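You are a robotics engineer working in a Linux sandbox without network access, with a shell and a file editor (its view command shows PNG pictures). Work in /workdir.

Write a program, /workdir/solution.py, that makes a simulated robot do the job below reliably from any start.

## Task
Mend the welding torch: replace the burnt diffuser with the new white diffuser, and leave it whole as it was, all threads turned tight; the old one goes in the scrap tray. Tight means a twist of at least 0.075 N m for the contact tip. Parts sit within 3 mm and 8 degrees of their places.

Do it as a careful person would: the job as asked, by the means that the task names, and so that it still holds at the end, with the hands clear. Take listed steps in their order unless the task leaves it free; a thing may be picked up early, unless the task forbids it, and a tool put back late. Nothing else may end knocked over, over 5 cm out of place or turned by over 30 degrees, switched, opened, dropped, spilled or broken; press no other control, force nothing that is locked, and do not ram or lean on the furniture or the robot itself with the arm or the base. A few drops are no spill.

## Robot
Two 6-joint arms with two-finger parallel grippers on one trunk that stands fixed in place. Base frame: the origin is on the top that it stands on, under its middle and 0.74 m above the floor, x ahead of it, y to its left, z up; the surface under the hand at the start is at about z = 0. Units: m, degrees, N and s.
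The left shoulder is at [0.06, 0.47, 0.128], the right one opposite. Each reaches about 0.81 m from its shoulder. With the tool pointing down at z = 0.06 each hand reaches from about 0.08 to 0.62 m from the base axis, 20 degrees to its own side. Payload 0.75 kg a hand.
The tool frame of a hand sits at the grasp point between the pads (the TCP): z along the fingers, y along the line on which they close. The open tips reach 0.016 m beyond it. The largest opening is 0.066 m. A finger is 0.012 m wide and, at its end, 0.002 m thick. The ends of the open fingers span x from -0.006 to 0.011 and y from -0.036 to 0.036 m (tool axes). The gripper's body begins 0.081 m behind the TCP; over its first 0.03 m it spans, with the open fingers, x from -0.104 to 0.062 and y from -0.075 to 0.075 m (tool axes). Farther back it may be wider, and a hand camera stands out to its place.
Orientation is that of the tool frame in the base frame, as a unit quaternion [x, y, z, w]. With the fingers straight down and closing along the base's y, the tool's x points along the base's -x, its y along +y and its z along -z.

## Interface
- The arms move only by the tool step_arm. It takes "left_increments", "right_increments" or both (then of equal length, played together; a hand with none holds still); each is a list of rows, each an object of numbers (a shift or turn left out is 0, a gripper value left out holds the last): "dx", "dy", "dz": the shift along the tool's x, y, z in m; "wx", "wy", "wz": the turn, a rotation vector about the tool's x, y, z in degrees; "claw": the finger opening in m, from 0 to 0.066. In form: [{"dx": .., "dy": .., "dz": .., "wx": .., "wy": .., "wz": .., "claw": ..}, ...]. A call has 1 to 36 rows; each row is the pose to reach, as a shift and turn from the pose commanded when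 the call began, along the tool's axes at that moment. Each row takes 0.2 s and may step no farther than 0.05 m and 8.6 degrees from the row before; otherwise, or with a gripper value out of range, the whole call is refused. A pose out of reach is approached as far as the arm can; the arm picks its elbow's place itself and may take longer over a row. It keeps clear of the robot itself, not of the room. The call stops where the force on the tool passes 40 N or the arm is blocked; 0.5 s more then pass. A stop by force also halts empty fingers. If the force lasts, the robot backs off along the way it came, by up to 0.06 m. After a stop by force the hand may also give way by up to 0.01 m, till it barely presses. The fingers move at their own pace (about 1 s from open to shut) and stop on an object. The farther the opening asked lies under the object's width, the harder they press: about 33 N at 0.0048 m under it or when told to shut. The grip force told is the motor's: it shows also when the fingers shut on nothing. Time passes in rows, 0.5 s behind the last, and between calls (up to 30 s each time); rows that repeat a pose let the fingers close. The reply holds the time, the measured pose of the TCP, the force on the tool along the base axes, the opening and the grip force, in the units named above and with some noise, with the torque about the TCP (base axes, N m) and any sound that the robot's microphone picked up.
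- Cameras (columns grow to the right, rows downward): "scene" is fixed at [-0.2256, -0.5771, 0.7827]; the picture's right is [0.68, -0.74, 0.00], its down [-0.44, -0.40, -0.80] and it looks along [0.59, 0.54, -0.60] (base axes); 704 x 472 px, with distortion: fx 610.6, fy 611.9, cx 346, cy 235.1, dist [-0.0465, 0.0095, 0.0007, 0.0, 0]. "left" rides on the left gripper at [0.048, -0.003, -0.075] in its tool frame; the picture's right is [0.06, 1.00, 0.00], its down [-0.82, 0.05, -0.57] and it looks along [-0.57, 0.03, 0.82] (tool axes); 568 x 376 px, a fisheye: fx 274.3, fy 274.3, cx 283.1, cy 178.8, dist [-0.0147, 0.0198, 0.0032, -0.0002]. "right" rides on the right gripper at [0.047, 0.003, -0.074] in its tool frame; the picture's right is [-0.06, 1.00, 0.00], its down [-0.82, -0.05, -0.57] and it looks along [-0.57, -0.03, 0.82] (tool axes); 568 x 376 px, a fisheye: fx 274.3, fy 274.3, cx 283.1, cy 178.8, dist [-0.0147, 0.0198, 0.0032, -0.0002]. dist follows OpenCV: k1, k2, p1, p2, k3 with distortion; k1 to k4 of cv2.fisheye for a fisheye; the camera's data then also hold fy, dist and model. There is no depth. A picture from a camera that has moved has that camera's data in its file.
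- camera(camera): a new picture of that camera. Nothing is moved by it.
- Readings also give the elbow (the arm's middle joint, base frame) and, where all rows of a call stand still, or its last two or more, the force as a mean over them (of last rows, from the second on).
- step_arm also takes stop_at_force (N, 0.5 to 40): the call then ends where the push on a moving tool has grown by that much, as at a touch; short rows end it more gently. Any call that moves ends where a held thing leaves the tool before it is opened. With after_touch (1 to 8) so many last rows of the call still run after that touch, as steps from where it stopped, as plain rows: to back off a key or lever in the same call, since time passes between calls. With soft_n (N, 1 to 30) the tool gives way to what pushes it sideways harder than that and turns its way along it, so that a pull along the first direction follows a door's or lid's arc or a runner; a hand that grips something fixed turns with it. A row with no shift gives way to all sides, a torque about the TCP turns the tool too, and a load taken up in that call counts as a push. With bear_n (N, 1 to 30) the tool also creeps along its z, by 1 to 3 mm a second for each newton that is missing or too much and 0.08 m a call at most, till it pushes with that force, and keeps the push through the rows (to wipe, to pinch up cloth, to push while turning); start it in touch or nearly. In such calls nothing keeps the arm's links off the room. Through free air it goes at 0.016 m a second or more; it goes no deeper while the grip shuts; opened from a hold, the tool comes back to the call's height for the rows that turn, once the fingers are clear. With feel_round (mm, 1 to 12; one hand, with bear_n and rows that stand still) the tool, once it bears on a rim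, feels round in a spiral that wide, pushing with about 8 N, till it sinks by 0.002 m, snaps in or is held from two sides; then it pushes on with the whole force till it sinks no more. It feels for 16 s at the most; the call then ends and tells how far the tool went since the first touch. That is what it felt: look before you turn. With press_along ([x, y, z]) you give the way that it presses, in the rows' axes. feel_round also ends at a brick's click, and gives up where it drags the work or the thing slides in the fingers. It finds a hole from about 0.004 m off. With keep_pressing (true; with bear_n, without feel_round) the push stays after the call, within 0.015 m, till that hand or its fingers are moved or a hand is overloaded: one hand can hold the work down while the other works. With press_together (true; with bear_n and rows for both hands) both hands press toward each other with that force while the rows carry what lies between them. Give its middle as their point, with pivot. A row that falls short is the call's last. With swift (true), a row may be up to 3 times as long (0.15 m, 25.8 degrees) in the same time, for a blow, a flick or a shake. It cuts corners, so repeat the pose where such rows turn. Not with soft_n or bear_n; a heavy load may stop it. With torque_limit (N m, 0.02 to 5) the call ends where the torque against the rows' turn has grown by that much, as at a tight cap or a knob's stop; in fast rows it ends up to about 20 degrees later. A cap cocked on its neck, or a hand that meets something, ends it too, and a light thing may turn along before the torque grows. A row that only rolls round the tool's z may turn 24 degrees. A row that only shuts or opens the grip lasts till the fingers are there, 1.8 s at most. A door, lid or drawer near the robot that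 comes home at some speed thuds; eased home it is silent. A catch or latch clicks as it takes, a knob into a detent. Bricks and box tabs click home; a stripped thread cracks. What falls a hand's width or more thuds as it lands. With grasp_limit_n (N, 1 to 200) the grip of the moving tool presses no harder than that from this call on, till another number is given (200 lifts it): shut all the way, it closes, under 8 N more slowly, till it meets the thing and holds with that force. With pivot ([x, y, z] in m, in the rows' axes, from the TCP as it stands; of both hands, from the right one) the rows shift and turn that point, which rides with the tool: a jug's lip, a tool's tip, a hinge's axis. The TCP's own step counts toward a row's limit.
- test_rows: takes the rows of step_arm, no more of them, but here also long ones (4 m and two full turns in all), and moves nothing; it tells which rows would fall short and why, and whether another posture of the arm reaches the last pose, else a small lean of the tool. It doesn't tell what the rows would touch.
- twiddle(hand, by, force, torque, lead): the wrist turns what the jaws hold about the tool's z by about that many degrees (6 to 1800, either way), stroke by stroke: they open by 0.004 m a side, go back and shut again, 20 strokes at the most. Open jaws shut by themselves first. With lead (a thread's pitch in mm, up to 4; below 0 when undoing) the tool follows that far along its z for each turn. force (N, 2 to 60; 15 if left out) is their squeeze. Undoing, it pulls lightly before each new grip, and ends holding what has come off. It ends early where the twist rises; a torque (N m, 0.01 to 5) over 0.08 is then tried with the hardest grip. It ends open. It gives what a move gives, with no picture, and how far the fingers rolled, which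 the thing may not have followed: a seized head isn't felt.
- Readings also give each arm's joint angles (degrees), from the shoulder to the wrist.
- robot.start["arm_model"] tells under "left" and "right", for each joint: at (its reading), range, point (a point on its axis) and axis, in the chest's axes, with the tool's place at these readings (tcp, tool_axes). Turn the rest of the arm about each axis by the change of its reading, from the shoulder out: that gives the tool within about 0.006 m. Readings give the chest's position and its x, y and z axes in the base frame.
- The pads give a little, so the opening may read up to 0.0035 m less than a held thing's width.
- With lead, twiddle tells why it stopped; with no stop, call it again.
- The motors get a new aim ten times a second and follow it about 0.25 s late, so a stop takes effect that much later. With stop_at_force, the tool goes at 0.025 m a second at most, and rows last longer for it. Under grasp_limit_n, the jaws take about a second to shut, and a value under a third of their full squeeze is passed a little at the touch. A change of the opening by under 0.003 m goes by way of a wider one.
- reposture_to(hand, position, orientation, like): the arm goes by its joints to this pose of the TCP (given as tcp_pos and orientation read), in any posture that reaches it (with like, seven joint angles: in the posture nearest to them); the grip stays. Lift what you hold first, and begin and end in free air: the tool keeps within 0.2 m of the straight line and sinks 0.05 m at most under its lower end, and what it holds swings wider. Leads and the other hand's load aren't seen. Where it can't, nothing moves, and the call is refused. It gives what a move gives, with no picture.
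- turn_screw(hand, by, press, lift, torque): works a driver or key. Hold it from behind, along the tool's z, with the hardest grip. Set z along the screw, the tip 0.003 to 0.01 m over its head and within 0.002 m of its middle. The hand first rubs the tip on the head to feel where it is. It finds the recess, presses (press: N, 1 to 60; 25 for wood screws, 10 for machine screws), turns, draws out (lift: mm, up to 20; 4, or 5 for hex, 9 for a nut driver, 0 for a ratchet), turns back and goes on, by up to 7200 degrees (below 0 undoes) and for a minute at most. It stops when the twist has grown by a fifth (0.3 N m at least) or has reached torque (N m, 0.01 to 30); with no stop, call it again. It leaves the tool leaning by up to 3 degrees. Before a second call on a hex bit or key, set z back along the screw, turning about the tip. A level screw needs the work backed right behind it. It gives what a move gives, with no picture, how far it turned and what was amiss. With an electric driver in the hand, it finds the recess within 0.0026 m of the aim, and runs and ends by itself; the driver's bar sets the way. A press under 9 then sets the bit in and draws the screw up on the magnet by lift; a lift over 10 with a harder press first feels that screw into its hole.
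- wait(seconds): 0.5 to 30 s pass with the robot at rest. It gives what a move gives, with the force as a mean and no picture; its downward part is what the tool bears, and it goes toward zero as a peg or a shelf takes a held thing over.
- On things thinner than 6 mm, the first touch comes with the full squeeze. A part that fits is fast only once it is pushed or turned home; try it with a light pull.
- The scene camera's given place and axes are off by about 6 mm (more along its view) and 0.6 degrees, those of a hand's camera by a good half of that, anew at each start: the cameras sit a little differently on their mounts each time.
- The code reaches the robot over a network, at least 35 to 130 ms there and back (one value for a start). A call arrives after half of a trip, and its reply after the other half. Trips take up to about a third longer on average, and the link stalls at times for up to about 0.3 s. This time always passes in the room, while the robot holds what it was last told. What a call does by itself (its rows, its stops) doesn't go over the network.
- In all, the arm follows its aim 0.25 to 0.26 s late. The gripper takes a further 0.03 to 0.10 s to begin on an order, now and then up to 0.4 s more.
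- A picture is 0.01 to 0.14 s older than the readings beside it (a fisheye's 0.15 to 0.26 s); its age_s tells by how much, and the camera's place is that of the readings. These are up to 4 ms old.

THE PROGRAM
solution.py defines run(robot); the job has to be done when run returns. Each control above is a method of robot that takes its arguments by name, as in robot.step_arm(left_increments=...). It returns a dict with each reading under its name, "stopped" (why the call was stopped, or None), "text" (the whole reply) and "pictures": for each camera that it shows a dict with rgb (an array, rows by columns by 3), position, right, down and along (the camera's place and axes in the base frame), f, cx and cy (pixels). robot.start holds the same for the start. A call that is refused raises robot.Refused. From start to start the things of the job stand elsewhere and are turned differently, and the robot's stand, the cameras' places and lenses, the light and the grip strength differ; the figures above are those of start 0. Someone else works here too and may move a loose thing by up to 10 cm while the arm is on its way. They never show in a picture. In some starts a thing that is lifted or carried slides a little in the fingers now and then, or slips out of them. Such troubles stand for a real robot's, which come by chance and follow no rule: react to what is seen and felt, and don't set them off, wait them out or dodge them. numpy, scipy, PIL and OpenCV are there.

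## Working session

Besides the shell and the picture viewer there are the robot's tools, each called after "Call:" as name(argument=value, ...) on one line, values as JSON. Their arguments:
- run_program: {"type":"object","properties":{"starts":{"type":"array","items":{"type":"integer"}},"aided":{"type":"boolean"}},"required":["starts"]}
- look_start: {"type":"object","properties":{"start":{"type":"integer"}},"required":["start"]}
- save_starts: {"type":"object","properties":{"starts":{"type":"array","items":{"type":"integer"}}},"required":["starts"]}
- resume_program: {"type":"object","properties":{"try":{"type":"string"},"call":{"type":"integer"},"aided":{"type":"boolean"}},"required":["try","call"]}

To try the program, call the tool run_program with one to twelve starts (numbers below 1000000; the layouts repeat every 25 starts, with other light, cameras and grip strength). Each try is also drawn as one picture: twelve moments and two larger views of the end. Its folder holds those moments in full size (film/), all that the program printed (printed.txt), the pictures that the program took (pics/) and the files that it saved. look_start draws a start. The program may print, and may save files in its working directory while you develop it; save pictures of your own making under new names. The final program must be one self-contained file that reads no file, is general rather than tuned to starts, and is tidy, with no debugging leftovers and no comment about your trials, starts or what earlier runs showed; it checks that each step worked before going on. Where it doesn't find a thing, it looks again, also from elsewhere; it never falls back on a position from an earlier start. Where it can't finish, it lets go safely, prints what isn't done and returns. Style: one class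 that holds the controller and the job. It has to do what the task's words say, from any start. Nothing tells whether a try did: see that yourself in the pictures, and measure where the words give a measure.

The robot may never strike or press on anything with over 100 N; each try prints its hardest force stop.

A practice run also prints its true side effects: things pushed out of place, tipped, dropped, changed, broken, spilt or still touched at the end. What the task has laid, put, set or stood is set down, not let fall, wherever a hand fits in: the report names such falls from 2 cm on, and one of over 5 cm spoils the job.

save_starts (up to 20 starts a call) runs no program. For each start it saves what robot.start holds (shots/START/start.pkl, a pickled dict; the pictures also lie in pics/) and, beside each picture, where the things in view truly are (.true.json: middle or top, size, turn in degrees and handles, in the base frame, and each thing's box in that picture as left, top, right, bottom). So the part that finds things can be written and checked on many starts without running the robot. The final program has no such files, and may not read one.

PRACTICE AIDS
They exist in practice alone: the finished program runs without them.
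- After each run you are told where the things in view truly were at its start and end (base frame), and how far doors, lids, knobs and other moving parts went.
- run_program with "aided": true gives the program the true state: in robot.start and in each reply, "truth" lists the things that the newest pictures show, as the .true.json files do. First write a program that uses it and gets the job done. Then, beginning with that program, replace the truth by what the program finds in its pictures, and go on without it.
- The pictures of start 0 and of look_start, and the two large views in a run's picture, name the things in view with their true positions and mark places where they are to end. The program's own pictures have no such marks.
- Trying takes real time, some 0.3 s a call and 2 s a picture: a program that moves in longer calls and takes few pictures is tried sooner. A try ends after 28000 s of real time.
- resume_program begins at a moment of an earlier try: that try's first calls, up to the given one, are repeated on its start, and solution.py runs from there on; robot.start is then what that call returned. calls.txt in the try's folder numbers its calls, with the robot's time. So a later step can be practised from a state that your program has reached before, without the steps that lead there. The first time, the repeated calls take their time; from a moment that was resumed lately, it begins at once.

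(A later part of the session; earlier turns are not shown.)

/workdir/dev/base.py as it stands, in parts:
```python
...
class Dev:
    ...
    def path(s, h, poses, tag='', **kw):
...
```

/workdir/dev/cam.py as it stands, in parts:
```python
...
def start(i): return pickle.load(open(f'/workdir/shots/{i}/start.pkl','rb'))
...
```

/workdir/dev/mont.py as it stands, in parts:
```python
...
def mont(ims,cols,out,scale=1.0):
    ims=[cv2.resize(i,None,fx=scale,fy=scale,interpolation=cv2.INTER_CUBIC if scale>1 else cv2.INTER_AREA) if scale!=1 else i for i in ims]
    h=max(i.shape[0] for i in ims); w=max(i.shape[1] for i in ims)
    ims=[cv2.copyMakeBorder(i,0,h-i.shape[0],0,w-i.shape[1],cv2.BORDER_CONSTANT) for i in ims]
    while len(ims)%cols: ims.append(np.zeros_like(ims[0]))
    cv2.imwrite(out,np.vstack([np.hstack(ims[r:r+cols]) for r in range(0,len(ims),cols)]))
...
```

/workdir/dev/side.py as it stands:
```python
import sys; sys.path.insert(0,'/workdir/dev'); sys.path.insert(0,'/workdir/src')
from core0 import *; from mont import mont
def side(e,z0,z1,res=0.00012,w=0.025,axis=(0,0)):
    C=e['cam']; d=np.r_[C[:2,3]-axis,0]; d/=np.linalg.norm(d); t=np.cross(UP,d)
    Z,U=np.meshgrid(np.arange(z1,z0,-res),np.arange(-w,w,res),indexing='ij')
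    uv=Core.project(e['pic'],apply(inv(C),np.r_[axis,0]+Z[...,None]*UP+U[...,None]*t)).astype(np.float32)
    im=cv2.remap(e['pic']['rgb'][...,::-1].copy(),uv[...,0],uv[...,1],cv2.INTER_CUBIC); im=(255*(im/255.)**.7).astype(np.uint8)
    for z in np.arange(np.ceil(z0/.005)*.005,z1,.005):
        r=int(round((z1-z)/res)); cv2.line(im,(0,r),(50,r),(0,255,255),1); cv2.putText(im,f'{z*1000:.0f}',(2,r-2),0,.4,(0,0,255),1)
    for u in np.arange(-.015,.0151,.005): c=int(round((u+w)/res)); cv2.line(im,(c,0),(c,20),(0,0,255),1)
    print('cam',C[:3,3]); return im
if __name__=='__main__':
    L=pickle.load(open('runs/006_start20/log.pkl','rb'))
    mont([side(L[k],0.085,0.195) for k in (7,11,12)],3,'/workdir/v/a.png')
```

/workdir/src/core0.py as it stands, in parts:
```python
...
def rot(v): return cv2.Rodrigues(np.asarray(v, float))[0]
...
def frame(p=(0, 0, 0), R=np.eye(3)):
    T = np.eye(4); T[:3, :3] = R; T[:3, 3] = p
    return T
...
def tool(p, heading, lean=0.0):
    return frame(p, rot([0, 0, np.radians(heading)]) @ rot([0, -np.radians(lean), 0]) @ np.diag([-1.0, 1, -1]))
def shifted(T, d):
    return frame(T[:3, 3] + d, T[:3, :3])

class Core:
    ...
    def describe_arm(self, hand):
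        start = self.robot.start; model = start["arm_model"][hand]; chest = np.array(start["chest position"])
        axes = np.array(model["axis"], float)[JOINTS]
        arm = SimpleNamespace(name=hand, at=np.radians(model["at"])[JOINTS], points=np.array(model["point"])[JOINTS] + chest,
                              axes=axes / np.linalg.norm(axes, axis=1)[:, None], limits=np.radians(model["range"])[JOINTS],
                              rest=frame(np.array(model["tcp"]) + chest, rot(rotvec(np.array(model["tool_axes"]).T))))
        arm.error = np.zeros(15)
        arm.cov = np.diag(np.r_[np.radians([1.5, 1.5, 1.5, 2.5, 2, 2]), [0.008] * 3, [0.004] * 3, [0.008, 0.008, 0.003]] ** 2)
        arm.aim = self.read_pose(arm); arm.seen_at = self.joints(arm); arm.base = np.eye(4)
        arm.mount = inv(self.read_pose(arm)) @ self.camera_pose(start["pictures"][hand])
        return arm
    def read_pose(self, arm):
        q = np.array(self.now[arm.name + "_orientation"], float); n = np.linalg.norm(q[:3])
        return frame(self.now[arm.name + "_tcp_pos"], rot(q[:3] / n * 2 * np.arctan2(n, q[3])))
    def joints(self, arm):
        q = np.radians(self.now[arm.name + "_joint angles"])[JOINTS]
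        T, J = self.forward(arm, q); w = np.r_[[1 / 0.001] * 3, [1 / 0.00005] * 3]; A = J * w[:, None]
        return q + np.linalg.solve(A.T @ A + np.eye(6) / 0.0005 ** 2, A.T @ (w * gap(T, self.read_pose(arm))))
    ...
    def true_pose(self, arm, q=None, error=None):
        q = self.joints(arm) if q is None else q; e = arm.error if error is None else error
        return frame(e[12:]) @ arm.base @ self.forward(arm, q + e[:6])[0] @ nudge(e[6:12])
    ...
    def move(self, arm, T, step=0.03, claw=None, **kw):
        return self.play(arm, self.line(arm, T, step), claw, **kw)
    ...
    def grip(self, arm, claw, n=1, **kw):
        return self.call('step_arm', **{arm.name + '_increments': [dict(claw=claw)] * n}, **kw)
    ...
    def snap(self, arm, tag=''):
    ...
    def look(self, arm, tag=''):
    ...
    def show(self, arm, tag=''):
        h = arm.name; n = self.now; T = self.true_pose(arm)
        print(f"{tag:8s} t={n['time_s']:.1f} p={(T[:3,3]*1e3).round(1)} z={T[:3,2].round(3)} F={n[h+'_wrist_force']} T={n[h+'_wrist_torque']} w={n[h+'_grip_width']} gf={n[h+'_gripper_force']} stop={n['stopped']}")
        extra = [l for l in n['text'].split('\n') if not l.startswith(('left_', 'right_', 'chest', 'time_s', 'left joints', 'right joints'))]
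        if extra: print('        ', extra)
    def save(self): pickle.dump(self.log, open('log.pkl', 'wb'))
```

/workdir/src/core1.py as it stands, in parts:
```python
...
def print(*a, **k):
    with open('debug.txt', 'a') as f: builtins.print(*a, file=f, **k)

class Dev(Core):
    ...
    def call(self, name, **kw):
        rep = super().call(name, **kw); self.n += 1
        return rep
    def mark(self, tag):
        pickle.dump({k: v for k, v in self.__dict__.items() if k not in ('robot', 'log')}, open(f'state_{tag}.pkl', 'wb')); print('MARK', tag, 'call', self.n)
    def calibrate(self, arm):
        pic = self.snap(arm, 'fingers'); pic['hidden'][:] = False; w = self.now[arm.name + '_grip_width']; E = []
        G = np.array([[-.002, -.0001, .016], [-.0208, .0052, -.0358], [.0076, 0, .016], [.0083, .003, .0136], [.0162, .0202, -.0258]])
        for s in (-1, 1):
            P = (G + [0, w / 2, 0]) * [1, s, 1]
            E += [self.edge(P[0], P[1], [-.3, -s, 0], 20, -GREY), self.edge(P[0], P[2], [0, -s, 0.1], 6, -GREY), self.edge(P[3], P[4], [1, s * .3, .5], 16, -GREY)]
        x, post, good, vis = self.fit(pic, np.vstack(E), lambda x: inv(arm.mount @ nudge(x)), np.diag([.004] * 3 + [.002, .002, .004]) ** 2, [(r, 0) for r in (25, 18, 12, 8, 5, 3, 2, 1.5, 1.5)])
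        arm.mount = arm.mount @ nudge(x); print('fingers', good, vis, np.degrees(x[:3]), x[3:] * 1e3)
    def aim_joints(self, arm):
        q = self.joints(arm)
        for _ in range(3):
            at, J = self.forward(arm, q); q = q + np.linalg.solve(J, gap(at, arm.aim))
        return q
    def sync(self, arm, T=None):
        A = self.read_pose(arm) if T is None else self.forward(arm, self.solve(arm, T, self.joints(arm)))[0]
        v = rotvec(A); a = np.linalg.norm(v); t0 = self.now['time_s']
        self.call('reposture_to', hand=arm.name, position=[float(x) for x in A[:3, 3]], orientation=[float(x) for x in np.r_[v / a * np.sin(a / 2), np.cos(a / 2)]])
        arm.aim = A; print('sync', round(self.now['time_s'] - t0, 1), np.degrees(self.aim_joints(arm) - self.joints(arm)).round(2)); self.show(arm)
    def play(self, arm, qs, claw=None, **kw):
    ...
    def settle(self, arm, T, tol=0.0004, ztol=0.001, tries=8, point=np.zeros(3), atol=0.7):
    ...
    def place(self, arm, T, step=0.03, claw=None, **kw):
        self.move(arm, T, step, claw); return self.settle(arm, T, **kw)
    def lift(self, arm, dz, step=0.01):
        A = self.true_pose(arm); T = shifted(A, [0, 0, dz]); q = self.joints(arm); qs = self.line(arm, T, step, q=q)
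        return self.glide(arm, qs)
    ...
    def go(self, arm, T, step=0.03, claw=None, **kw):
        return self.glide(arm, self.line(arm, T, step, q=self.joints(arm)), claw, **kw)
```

View /workdir/runs/008_start6/film.png

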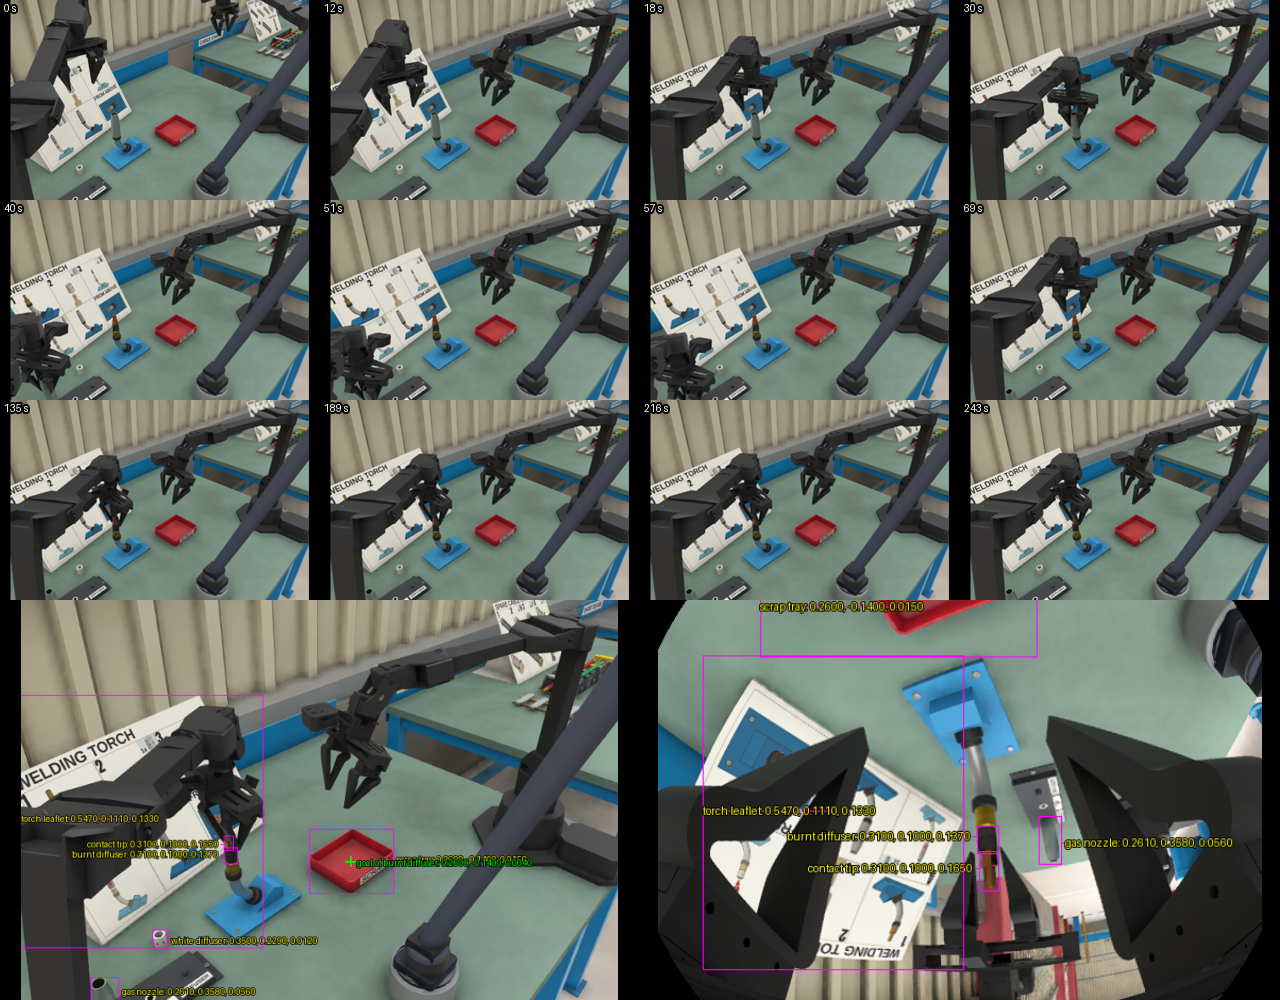

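```bash
cd /workdir; cut -c1-200 runs/008_start6/debug.txt | grep  "^look\|truth\|^grip\|^0\.\|finger" | head -40; python3 - <<'E'
import sys; sys.path.insert(0,'dev')
from side import *
L=pickle.load(open('runs/008_start20/log.pkl','rb'))
ims=[L[k]['pic']['rgb'][...,::-1].copy() for k in (9,11,12,13)]
mont(ims,2,'v/a.png',1.4)
E
```

```text
fingers 74 84 [-0.0894  0.071   0.1528] [-1.6334  1.9661  7.089 ]
fingers 78 84 [-0.2262  0.0425 -0.0128] [ 1.5365  4.9861 -2.0624]
look 2  right 111/135 d [ 1.08 -1.52  0.28] [-8.6  1.4 -5.6] tcp [-0.049  -0.1328  0.2682]
look 3  right 121/176 d [-0.22  0.12  0.58] [-1.3  0.2  4.3] tcp [-0.0377 -0.1251  0.1781]
look 4  left 170/214 d [-2.22  3.61  3.  ] [5.9 3.5 3.3] tcp [-0.0137  0.1138  0.2776]
look 5  left 117/153 d [ 0.1   0.18 -0.01] [-1.5  2.7  1.6] tcp [-0.0096  0.0296  0.2359]
look 6  left 116/152 d [ 0.09 -0.07  0.06] [-0.6  0.5  1.5] tcp [ 0.0004 -0.0009  0.2141]
grip     t=29.9 p=[ -0.5   0.1 155.3] z=[-0.005  0.004 -1.   ] F=[4.1, -6.0, -0.1] T=[0.15, 0.12, 0.0] w=0.0264 gf=33.5 stop=None
0.165    t=30.7 p=[ -0.8   1.4 158.3] z=[-0.009  0.01  -1.   ] F=[1.2, -2.3, -15.1] T=[-0.38, -0.19, 0.09] w=0.0264 gf=33.0 stop=None
0.175    t=31.7 p=[ -0.4   0.6 179. ] z=[ 0.002  0.    -1.   ] F=[1.5, -0.7, -4.5] T=[-0.18, -0.08, 0.01] w=0.0264 gf=32.9 stop=None
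0.19     t=32.7 p=[ -0.8   0.2 188.5] z=[-0.003  0.001 -1.   ] F=[-4.8, 6.3, -4.8] T=[-0.11, -0.2, 0.02] w=0.0264 gf=32.7 stop=None
0.21     t=33.8 p=[ -0.    0.2 209.2] z=[-0.002  0.003 -1.   ] F=[-6.1, 8.5, -4.6] T=[-0.1, 0.06, 0.04] w=0.0264 gf=33.0 stop=None
0.23     t=35.0 p=[  0.6  -0.4 230.7] z=[ 0.002 -0.003 -1.   ] F=[-4.8, 6.5, -5.7] T=[-0.21, -0.07, -0.01] w=0.0264 gf=32.6 stop=None
0.255    t=36.2 p=[  0.2   0.4 254.7] z=[ 0.001  0.001 -1.   ] F=[-5.0, 7.8, -5.4] T=[-0.2, -0.1, 0.05] w=0.0264 gf=33.5 stop=None
look 7 nozzle lifted left 59/91 d [-0.05 -0.03  0.01] [-0.1  0.3  0.3] tcp [ 0.0003 -0.0001  0.2547]
   truth  [('white diffuser', [0.04, 0.129, 0.012], 0, -147.0), ('contact tip', [0.0, 0.0, 0.163], 0, -90.0), ('gas nozzle', [0.001, -0.001, 0.245], 3, -90.0), ('scrap tray', [-0.05, -0.24, 0.015], 0,
look 8 over peg left 33/46 d [-0.03 -0.02  0.08] [0.7 0.3 0.6] tcp [-0.0492  0.2603  0.1205]
   truth  [('white diffuser', [0.04, 0.129, 0.012], 0, -147.0), ('contact tip', [0.0, 0.0, 0.163], 0, -90.0), ('gas nozzle', [-0.049, 0.26, 0.111], 3, -90.0), ('burnt diffuser', [0.001, -0.001, 0.137]
look 9 over peg left 20/35 d [-0.01 -0.01  0.05] [-0.1  0.3  0.2] tcp [-0.0504  0.2613  0.0893]
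   truth  [('white diffuser', [0.04, 0.129, 0.012], 0, -147.0), ('contact tip', [0.0, 0.0, 0.163], 0, -90.0), ('gas nozzle', [-0.05, 0.261, 0.079], 3, -90.0), ('burnt diffuser', [0.001, -0.001, 0.137]
0.078    t=53.7 p=[-50.1 260.6  77.4] z=[-0.002  0.    -1.   ] F=[-0.2, 0.5, 2.2] T=[0.1, 0.22, 0.0] w=0.0264 gf=32.6 stop=None
0.072    t=54.7 p=[-50.7 260.7  71.6] z=[-0.006  0.002 -1.   ] F=[0.0, -0.3, 1.9] T=[0.1, 0.2, 0.0] w=0.0264 gf=32.5 stop=None
0.066    t=55.7 p=[-50.  260.3  66.4] z=[-0.001 -0.001 -1.   ] F=[-0.3, -0.2, 4.9] T=[0.19, 0.2, -0.05] w=0.0264 gf=33.4 stop=None
0.062    t=56.7 p=[-48.8 258.3  65.5] z=[ 0.011 -0.008 -1.   ] F=[-1.5, -1.7, 21.5] T=[0.23, 0.29, -0.08] w=0.0264 gf=33.2 stop=None
look 10 parked left 87/123 d [ 0.16  0.01 -0.06] [ 0.2 -0.6  1.1] tcp [-0.0506  0.2617  0.1309]
   truth  [('white diffuser', [0.04, 0.129, 0.012], 0, -147.0), ('contact tip', [0.0, 0.0, 0.163], 0, -90.0), ('gas nozzle', [-0.049, 0.258, 0.056], 0, -89.0), ('burnt diffuser', [0.001, -0.001, 0.137
look 11 over tip left 71/89 d [-0.07 -0.04  0.  ] [-0.4  0.2 -0.9] tcp [-0.0008  0.      0.211 ]
   truth  [('white diffuser', [0.04, 0.129, 0.012], 0, -147.0), ('contact tip', [0.0, 0.0, 0.163], 0, -90.0), ('gas nozzle', [-0.049, 0.258, 0.056], 0, -89.0), ('burnt diffuser', [0.001, -0.001, 0.137
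look 12 at tip left 52/81 d [ 0.1  -0.01 -0.02] [ 0.1 -0.8  0.4] tcp [-0.0001  0.0003  0.1664]
         ['fingers rolled: -153.0', 'strokes: 5', 'stopped: the arm has no room for the strokes']
fingers rolled: -153.0
   truth  [('white diffuser', [0.04, 0.129, 0.012], 0, -147.0), ('contact tip', [0.0, 0.0, 0.163], 0, 60.0), ('gas nozzle', [-0.049, 0.258, 0.056], 0, -89.0), ('burnt diffuser', [0.0, -0.001, 0.137], 
         ['fingers rolled: -180.0', 'strokes: 2']
fingers rolled: -180.0
   truth  [('white diffuser', [0.04, 0.129, 0.012], 0, -147.0), ('contact tip', [0.0, 0.0, 0.163], 0, 95.0), ('gas nozzle', [-0.049, 0.258, 0.056], 0, -89.0), ('burnt diffuser', [-0.001, 0.0, 0.137], 
         ['fingers rolled: -180.0', 'strokes: 3']
fingers rolled: -180.0
   truth  [('white diffuser', [0.04, 0.129, 0.012], 0, -147.0), ('contact tip', [0.0, 0.0, 0.163], 0, 96.0), ('gas nozzle', [-0.049, 0.258, 0.056], 0, -89.0), ('burnt diffuser', [0.0, -0.001, 0.137], 
         ['fingers rolled: -180.0', 'strokes: 3']
fingers rolled: -180.0
```

View /workdir/v/a.png

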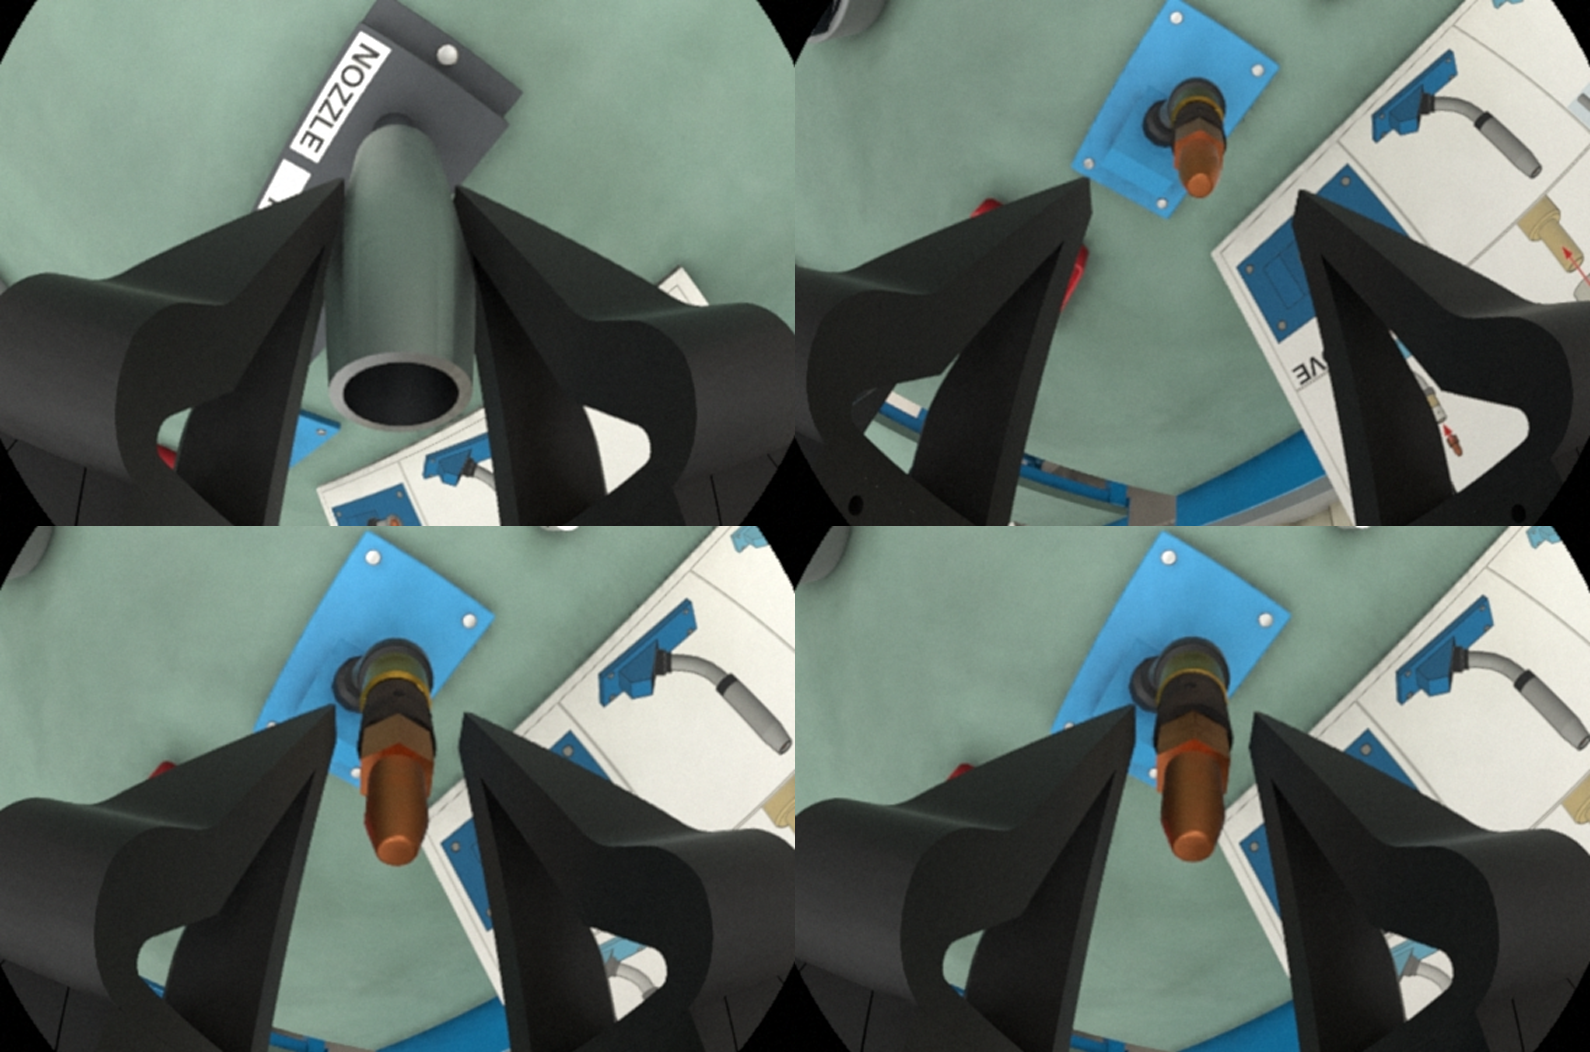

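```bash
cd /workdir; cat > dev/e7.py <<'E'
def run(robot):
    d = Dev(robot, '/workdir/runs/008_start20/state_b.pkl'); L, R = d.arms['left'], d.arms['right']; T = -L.base[:3, 3]
    def tr(tag):
        print('   truth', tag, [(t['name'], (np.array(t['centre']) - T).round(4).tolist(), t.get('tilt'), t.get('yaw')) for t in (d.now.get('truth') or []) if 'centre' in t and ('tip' in t['name'] or 'diff' in t['name'])])
    try:
        d.go(L, tool([0, 0, 0.18], -60, 0), step=0.01, claw=0.03); d.settle(L, tool([0, 0, 0.173], -60, 0), tries=4); d.look(L, 'at tip')
        for i in range(8):
            rep = d.call('twiddle', hand='left', by=-720, force=30, lead=-1.25); d.show(L, 'tw'); print(np.degrees(d.joints(L))); d.snap(L, 'tw'); tr('')
            if rep['stopped'] or rep['left_gripper_force'] > 5: break
        d.mark('d')
    finally: d.save()
E
cat src/core0.py src/core1.py dev/e7.py > solution.py
```

```text
(no output)
```

Call:
resume_program(try="runs/008_start20", call=68, aided=true)

```text
start 20: the program ran to its end; ended at 114 s after 8 calls; force stops 0; side effects: torch tip is still touched; picture: runs/009_start20/film.png
truly, at the start (base frame, m): white diffuser middle [0.344, 0.162, 0.012], turned -3.0 degrees; contact tip middle [0.31, 0.05, 0.163], turned -90.0 degrees; gas nozzle middle [0.31, 0.05, 0.145], turned -90.0 degrees; torch scrap top [0.26, -0.19, 0.004], turned -90.0 degrees; torch leaflet middle [0.522, 0.129, 0.133], turned -96.0 degrees; scrap tray middle [0.26, -0.19, 0.015], turned -90.0 degrees
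truly, at the end (base frame, m): white diffuser middle [0.344, 0.162, 0.012], turned -3.0 degrees; contact tip middle [0.31, 0.05, 0.163], turned 64.0 degrees; gas nozzle middle [0.26, 0.311, 0.056], turned -90.0 degrees; burnt diffuser middle [0.311, 0.049, 0.137], turned -90.0 degrees; torch scrap top [0.26, -0.19, 0.004], turned -90.0 degrees; scrap tray middle [0.26, -0.19, 0.015], turned -90.0 degrees; torch leaflet middle [0.522, 0.129, 0.133], turned -96.0 degrees
```

```bash
cd /workdir; ls runs | tail -2; cut -c1-260 runs/009*/debug.txt
```

```text
008_start6
009_start20
   settle 0 [0.05 0.02 0.13] [ 0.71  1.34 -6.91] tension [-0.11 -2.54 -0.03 -0.06 -0.12  0.04] [-0.11 -2.54 -0.62 -0.06 -0.12  0.04  0.22  0.27 -0.03  0.06  0.41  0.04]
   settle 1 [-0.95 -0.57 -0.09] [-0.89  0.44  2.61] tension [-0.03 -0.15  0.04 -0.03  0.08  0.03] [-0.03 -2.54 -0.62 -0.06 -0.12  0.03  0.22 -0.15  0.04  0.06  0.41  0.04]
   settle 2 [-0.44 -0.19 -0.1 ] [-0.52 -0.8   0.3 ] tension [ 0.28 -2.73  0.34  0.04 -0.6   0.04] [-0.03 -2.73 -0.62 -0.06 -0.6   0.03  0.28 -0.15  0.34  0.06  0.41  0.04]
   settle 3 [-0.28 -0.08  0.1 ] [ 0.81  0.32 -0.5 ] tension [ 0.17 -1.99 -0.72  0.05 -0.25  0.03] [-0.03 -2.73 -0.72 -0.06 -0.6   0.03  0.17 -0.15  0.34  0.06  0.41  0.04]
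   settle 4 [-0.1   0.12  0.13] [ 0.37  1.26 -0.31] tension [-0.17 -0.12 -0.45  0.11  0.03  0.02] [-0.17 -2.73 -0.72  0.11 -0.6   0.02  0.17 -0.12  0.34  0.11  0.41  0.04]
look 0 at tip left 26/84 d [ 0.05 -0.02  0.01] [-0.5 -0.4  0.2] tcp [-0.001  -0.0013  0.1728]
tw       t=113.6 p=[ -8.5   1.7 173.6] z=[-0.017  0.    -1.   ] F=[0.1, -2.4, -0.6] T=[0.02, 0.05, -0.03] w=0.0156 gf=32.6 stop=the arm has no room for the strokes
         ['fingers rolled: -153.0', 'strokes: 5', 'stopped: the arm has no room for the strokes']
[ 58.7965  27.4946  60.9131   1.2953  92.2058 165.5245]
   truth  [('white diffuser', [0.034, 0.112, 0.012], 0, -3.0), ('contact tip', [0.0, 0.0, 0.163], 0, 64.0), ('burnt diffuser', [0.001, -0.001, 0.137], 0, -90.0)]
MARK d call 76
```

```bash
cd /workdir; python3 - <<'E'
import sys; sys.path.insert(0,'dev')
from side import *
L=pickle.load(open('runs/009_start20/log.pkl','rb'))
L6=pickle.load(open('runs/008_start6/log.pkl','rb'))
for e in L+L6[12:]: print(e['now']['left_tcp_pos'], e['now']['left_joint angles'], e['tool'][:3,3])
st=pickle.load(open('runs/009_start20/state_d.pkl','rb')); a=st['arms']['left']; print(np.degrees(a.error[:9]),a.error[9:]*1e3, np.degrees(a.limits))
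ims=[e['pic']['rgb'][...,::-1].copy() for e in L+L6[12:14]]
mont(ims,2,'v/a.png',1.4)
E
cat runs/009_start20/calls.txt | tail
```

```text
[0.3096, 0.0476, 0.1744] [59.2, 27.5, 0.0, 61.1, 0.5, 91.6, -2.0] [-0.001  -0.0013  0.1728]
[0.3095, 0.0495, 0.1751] [58.8, 27.5, 0.0, 60.9, 1.3, 92.2, 165.5] [-0.0085  0.0017  0.1736]
[0.3028, 0.0938, 0.1683] [55.1, 16.3, 0.0, 79.9, 4.8, 81.5, -3.6] [-0.0001  0.0003  0.1664]
[0.302, 0.0942, 0.1612] [55.0, 15.7, 0.0, 82.2, 5.1, 79.1, 146.4] [-0.0071  0.004   0.1591]
[0.3012, 0.0935, 0.1617] [55.1, 15.8, 0.0, 81.9, 5.1, 79.3, 146.3] [-0.0078  0.0033  0.1596]
[0.3023, 0.0945, 0.1642] [55.1, 15.8, 0.0, 81.5, 4.8, 79.8, 145.3] [-0.0066  0.0043  0.1622]
[0.3024, 0.0941, 0.1657] [55.1, 15.7, 0.0, 81.2, 4.7, 80.1, 144.7] [-0.0064  0.0039  0.1637]
[0.3016, 0.0943, 0.1665] [55.2, 15.7, 0.0, 81.0, 4.7, 80.4, 144.1] [-0.0072  0.0041  0.1645]
[0.3017, 0.0944, 0.167] [55.3, 15.8, 0.0, 80.8, 4.4, 80.6, 143.5] [-0.0069  0.0042  0.1651]
[ 0.3447 -0.6532  0.8027 -0.5816 -0.2564  1.2519 -0.0913  0.0698 -0.0979] [-2.0032  3.1628  1.8746 -2.3607 -0.297  -1.0454] [[-175.  175.]
 [-104.   70.]
 [   2.  178.]
 [-175.  175.]
 [-105.  126.]
 [-175.  175.]]
67 64.5 s step_arm
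68 64.6 s camera
69 66.0 s step_arm
70 66.8 s step_arm
71 67.6 s step_arm
72 68.4 s step_arm
73 69.2 s step_arm
74 69.3 s camera
75 113.6 s twiddle
76 113.7 s camera
```

View /workdir/v/a.png

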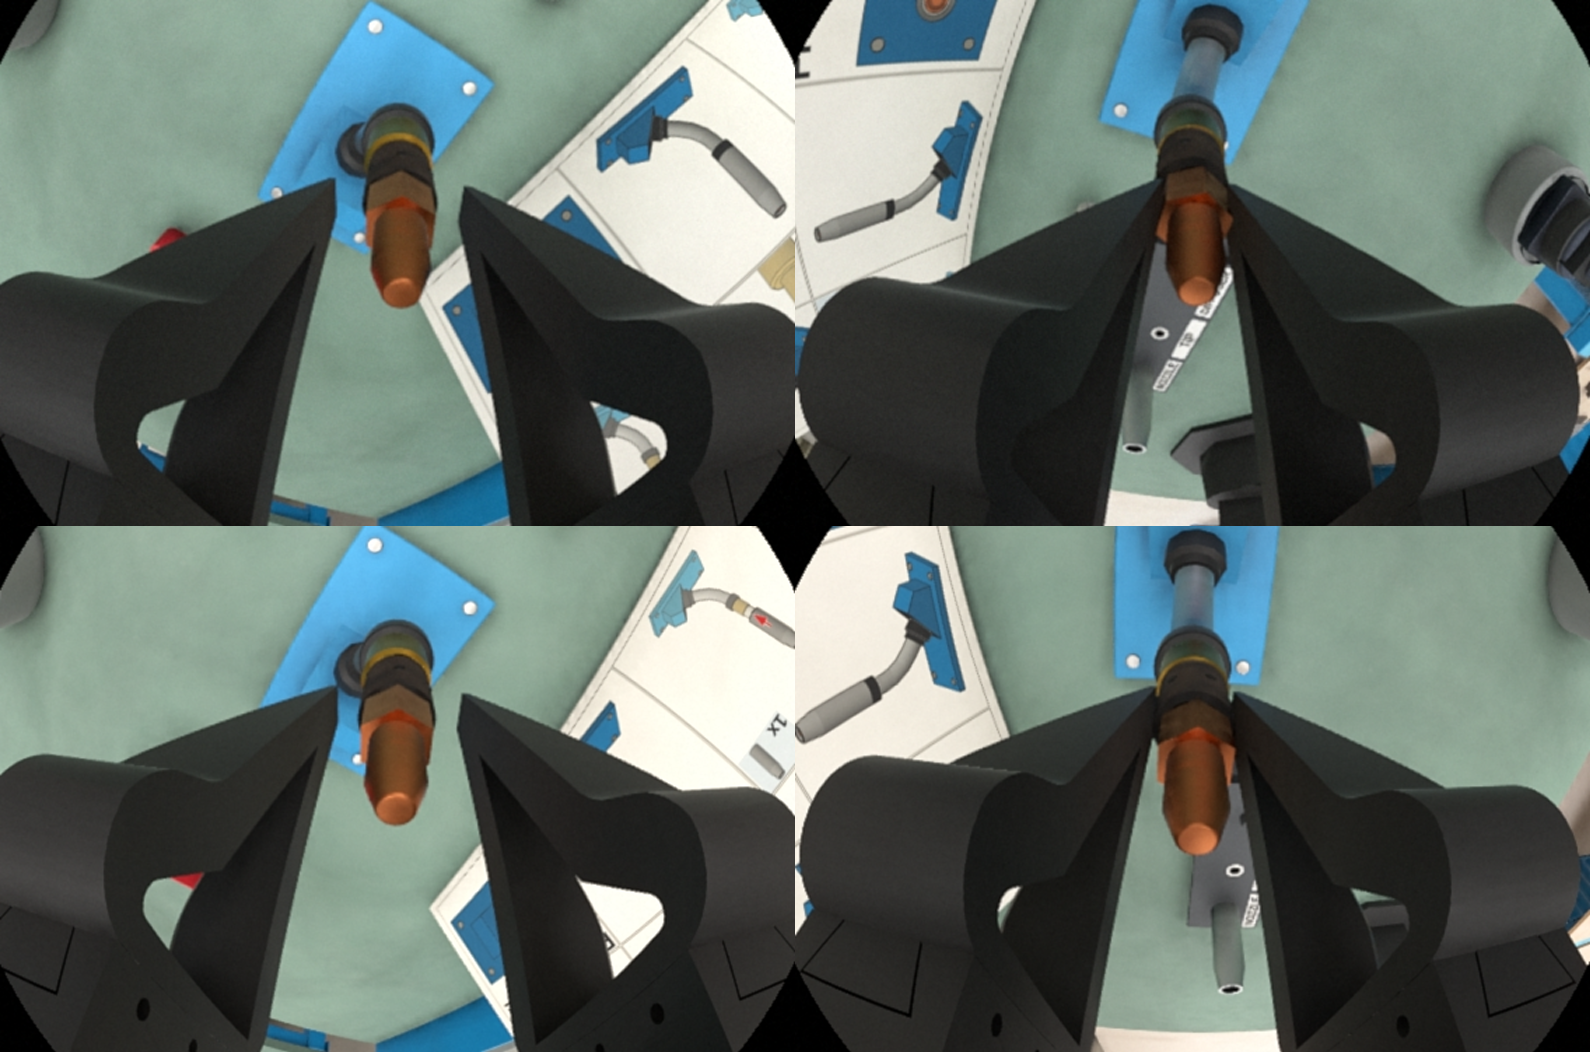

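```bash
cd /workdir
sed -i 's/\[0.008\] \* 3, \[0.004\] \* 3, \[0.008, 0.008, 0.003\]/[0.005] * 3, [0.0005] * 3, [0.008, 0.008, 0.003]/' src/core0.py
cat > dev/e8.py <<'E'
def run(robot):
    d = Dev(robot)
    T = np.array([t for t in robot.start['truth'] if t['name'] == 'gas nozzle'][0]['centre']) * [1, 1, 0]
    for a in d.arms.values(): a.base = frame(-T)
    L, R = d.arms['left'], d.arms['right']
    def tr(tag):
        print('   truth', tag, [(t['name'], (np.array(t['centre']) - T).round(4).tolist(), t.get('tilt'), t.get('yaw')) for t in (d.now.get('truth') or []) if 'centre' in t and ('tip' in t['name'] or 'diff' in t['name'] or 'nozzle' in t['name'])])
    def tz(name): return [t for t in d.now['truth'] if t['name'] == name][0]['centre'][2]
    def roll(arm, deg, dz=0.0, claw=None, **kw):
        n = int(np.ceil(abs(deg) / 23)); u = d.aim_joints(arm); rows = []
        # rows relative to the call's start; rotation vectors may exceed 180
        for k in range(1, n + 1):
            rows.append(dict(wz=-deg * k / n, **({'claw': claw} if claw is not None else {})))
        rep = d.call('step_arm', **{arm.name + '_increments': rows}, **kw); arm.aim = arm.aim @ frame(R=rot([0, 0, -np.radians(deg)]))
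        if rep['stopped']: arm.aim = d.read_pose(arm)
    try:
        for a in (L, R): d.calibrate(a); d.sync(a)
        d.move(L, tool([-0.05, 0.25, 0.28], 0))
        d.move(R, tool([-0.05, -0.12, 0.27], 30, 10)); d.look(R)
        d.move(R, tool([-0.04, -0.13, 0.2], 70, 25)); d.look(R)
        d.move(R, tool([-0.05, -0.2, 0.2], 70, 25))
        d.move(L, tool([-0.02, 0.10, 0.28], 0)); d.look(L)
        d.move(L, tool([-0.01, 0.03, 0.24], -60, 0)); d.look(L)
        d.place(L, tool([0, 0, 0.215], -60, 0), tries=3); d.look(L)
        d.go(L, tool([0, 0, 0.16], -60, 0), step=0.015); d.settle(L, tool([0, 0, 0.155], -60, 0), tries=3); d.show(L)
        d.grip(L, 0.0, 2); d.show(L, 'grip')
        for z in (0.17, 0.19, 0.255):
            d.go(L, tool([0, 0, z], -60, 0), step=0.01); d.show(L, str(z))
            if d.now['stopped']: return
        d.top = None; d.look(L, 'nozzle lifted'); tr('')
        d.go(L, tool([-0.05, 0.26, 0.25], -60, 0)); d.place(L, tool([-0.05, 0.2605, 0.12], -60, 0), tries=2); d.look(L, 'over peg'); tr('')
        d.place(L, tool([-0.05, 0.2605, 0.085], -60, 0), tries=4)
        for z in (0.072, 0.066):
            d.go(L, tool([-0.05, 0.2605, z], -60, 0), step=0.004); d.show(L, str(z))
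        d.grip(L, 0.05, 1); d.lift(L, 0.07, 0.02); d.look(L, 'parked'); tr('')
        d.go(L, tool([-0.05, 0.2, 0.25], -60, 0)); d.go(L, tool([0, 0, 0.25], -60, 0))
        d.place(L, tool([0, 0, 0.21], -60, 0), tries=2); d.look(L, 'over tip'); tr('')
        roll(L, -120); d.look(L, 'rolled'); d.show(L)
        d.go(L, tool([0, 0, 0.18], -180, 0), step=0.01, claw=0.026); d.settle(L, tool([0, 0, 0.173], -180, 0), tries=4); d.look(L, 'at tip')
        d.mark('b')
        for i in range(12):
            d.grip(L, 0.0, 1); d.show(L, 'grip')
            roll(L, 120); d.show(L, 'roll'); roll(L, 120); d.show(L, 'roll'); d.snap(L); tr(''); z0 = tz('contact tip'); A = d.true_pose(L)
            if i >= 2:
                u = d.aim_joints(L); d.go(L, shifted(A, [0, 0, 0.006]), step=0.003); d.show(L, 'pull'); d.snap(L); tr('')
                if tz('contact tip') - z0 > 0.002: break
                d.play(L, [u])
            d.grip(L, 0.026, 1); roll(L, -120); roll(L, -120)
            d.settle(L, tool([0, 0, 0.173 + z0 - 0.163], -180, 0), tries=2, tol=0.001)
        d.mark('c')
        d.go(L, tool([0, 0, 0.225], 60, 0), step=0.01); d.look(L, 'tip lifted'); tr('')
        roll(L, -120); d.look(L, 'tip lifted'); tr('')
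        d.move(R, tool([-0.015, -0.06, 0.16], 70, 65)); d.look(R, 'side')
        d.move(R, tool([-0.015, -0.045, 0.19], 70, 70)); d.look(R, 'side')
        d.move(R, tool([-0.03, -0.12, 0.17], 70, 50))
        d.go(L, tool([-0.05, 0.2, 0.25], -60, 0))
        d.move(R, tool([-0.008, -0.02, 0.19], 70, 20)); d.look(R, 'top')
        d.place(R, tool([0, 0, 0.18], 70, 20), tries=2); d.look(R, 'top')
        d.go(R, tool([0, 0, 0.15], 70, 20), step=0.01, claw=0.04); d.settle(R, tool([0, 0, 0.146], 70, 20), tries=3); d.look(R, 'at diffuser')
        d.mark('d')
        d.grip(R, 0.0, 1); d.show(R, 'grip'); d.go(R, tool([0, 0, 0.2], 70, 20), step=0.005); d.show(R); d.look(R, 'diffuser lifted'); tr('')
        d.go(R, tool([-0.05, -0.2, 0.2], 70, 20))
        d.go(L, tool([0, 0.0, 0.25], -60, 0)); d.place(L, tool([0, 0.0, 0.21], -60, 0), tries=2); d.look(L, 'bare')
        d.go(L, tool([0.01, -0.02, 0.195], -60, 0)); d.look(L, 'bare')
        d.go(L, tool([-0.01, 0.03, 0.19], -60, 50)); d.look(L, 'bare')
        d.mark('e')
    finally: d.save()
E
cat src/core0.py src/core1.py dev/e8.py > solution.py
```

```text
(no output)
```

Call:
run_program(starts=[20,6], aided=true)

```text
start 20: the program crashed; ended at 163 s after 152 calls; force stops 0; side effects: torch burnt is still touched; torch tip is still touched; picture: runs/010_start20/film.png
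truly, at the start (base frame, m): white diffuser middle [0.344, 0.162, 0.012], turned -3.0 degrees; contact tip middle [0.31, 0.05, 0.163], turned -90.0 degrees; gas nozzle middle [0.31, 0.05, 0.145], turned -90.0 degrees; torch scrap top [0.26, -0.19, 0.004], turned -90.0 degrees; torch leaflet middle [0.522, 0.129, 0.133], turned -96.0 degrees; scrap tray middle [0.26, -0.19, 0.015], turned -90.0 degrees
truly, at the end (base frame, m): white diffuser middle [0.344, 0.162, 0.012], turned -3.0 degrees; contact tip middle [0.314, 0.049, 0.206], turned 30.0 degrees; gas nozzle middle [0.259, 0.312, 0.056], turned -90.0 degrees; burnt diffuser middle [0.259, -0.149, 0.199], turned -89.0 degrees; torch scrap top [0.26, -0.19, 0.004], turned -90.0 degrees; scrap tray middle [0.26, -0.19, 0.015], turned -90.0 degrees; torch leaflet middle [0.522, 0.129, 0.133], turned -96.0 degrees
Traceback (most recent call last):
  File "solution.py", line 335, in run
    d.go(L, tool([0.01, -0.02, 0.195], -60, 0)); d.look(L, 'bare')
    ~~~~^^^^^^^^^^^^^^^^^^^^^^^^^^^^^^^^^^^^^^^
  File "solution.py", line 271, in go
    return self.glide(arm, self.line(arm, T, step, q=self.joints(arm)), claw, **kw)
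           ~~~~~~~~~~^^^^^^^^^^^^^^^^^^^^^^^^^^^^^^^^^^^^^^^^^^^^^^^^^^^^^^^^^^^^^^
  File "solution.py", line 269, in glide
    return self.play(arm, us, claw, **kw)
           ~~~~~~~~~^^^^^^^^^^^^^^^^^^^^^
  File "solution.py", line 238, in play
    q0 = self.joints(arm); u0 = self.aim_joints(arm); rep = super().play(arm, qs, claw, **kw)
                                                            ~~~~~~~~~~~~^^^^^^^^^^^^^^^^^^^^^
  File "solution.py", line 82, in play
    rep = self.call("step_arm", **{arm.name + "_increments": rows}, **kw); arm.aim = T
  File "solution.py", line 215, in call
    rep = super().call(name, **kw); self.n += 1
  File "solution.py", line 72, in call
    rep = getattr(self.robot, name)(**kw)
Refused: row 1 steps farther than a row can; nothing moved

start 6: the program crashed; ended at 171 s after 160 calls; force stops 0; side effects: torch tip is still touched; picture: runs/010_start6/film.png
truly, at the start (base frame, m): white diffuser middle [0.35, 0.229, 0.012], turned -147.0 degrees; contact tip middle [0.31, 0.1, 0.163], turned -90.0 degrees; gas nozzle middle [0.31, 0.1, 0.145], turned -90.0 degrees; torch scrap top [0.26, -0.14, 0.004], turned -90.0 degrees; torch leaflet middle [0.547, 0.111, 0.133], turned -79.0 degrees
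truly, at the end (base frame, m): white diffuser middle [0.35, 0.229, 0.012], turned -147.0 degrees; contact tip middle [0.258, 0.303, 0.243], turned -1.0 degrees; gas nozzle middle [0.26, 0.361, 0.056], turned -90.0 degrees; burnt diffuser middle [0.31, 0.1, 0.137], turned -90.0 degrees; torch scrap top [0.26, -0.14, 0.004], turned -90.0 degrees; scrap tray middle [0.26, -0.14, 0.015], turned -90.0 degrees; torch leaflet middle [0.547, 0.111, 0.133], turned -79.0 degrees
Traceback (most recent call last):
  File "solution.py", line 328, in run
    d.move(R, tool([-0.008, -0.02, 0.19], 70, 20)); d.look(R, 'top')
    ~~~~~~^^^^^^^^^^^^^^^^^^^^^^^^^^^^^^^^^^^^^^^^
  File "solution.py", line 101, in move
    return self.play(arm, self.line(arm, T, step), claw, **kw)
           ~~~~~~~~~^^^^^^^^^^^^^^^^^^^^^^^^^^^^^^^^^^^^^^^^^^
  File "solution.py", line 238, in play
    q0 = self.joints(arm); u0 = self.aim_joints(arm); rep = super().play(arm, qs, claw, **kw)
                                                            ~~~~~~~~~~~~^^^^^^^^^^^^^^^^^^^^^
  File "solution.py", line 82, in play
    rep = self.call("step_arm", **{arm.name + "_increments": rows}, **kw); arm.aim = T
  File "solution.py", line 215, in call
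    rep = super().call(name, **kw); self.n += 1
  File "solution.py", line 72, in call
    rep = getattr(self.robot, name)(**kw)
Refused: row 1 steps farther than a row can; nothing moved
```

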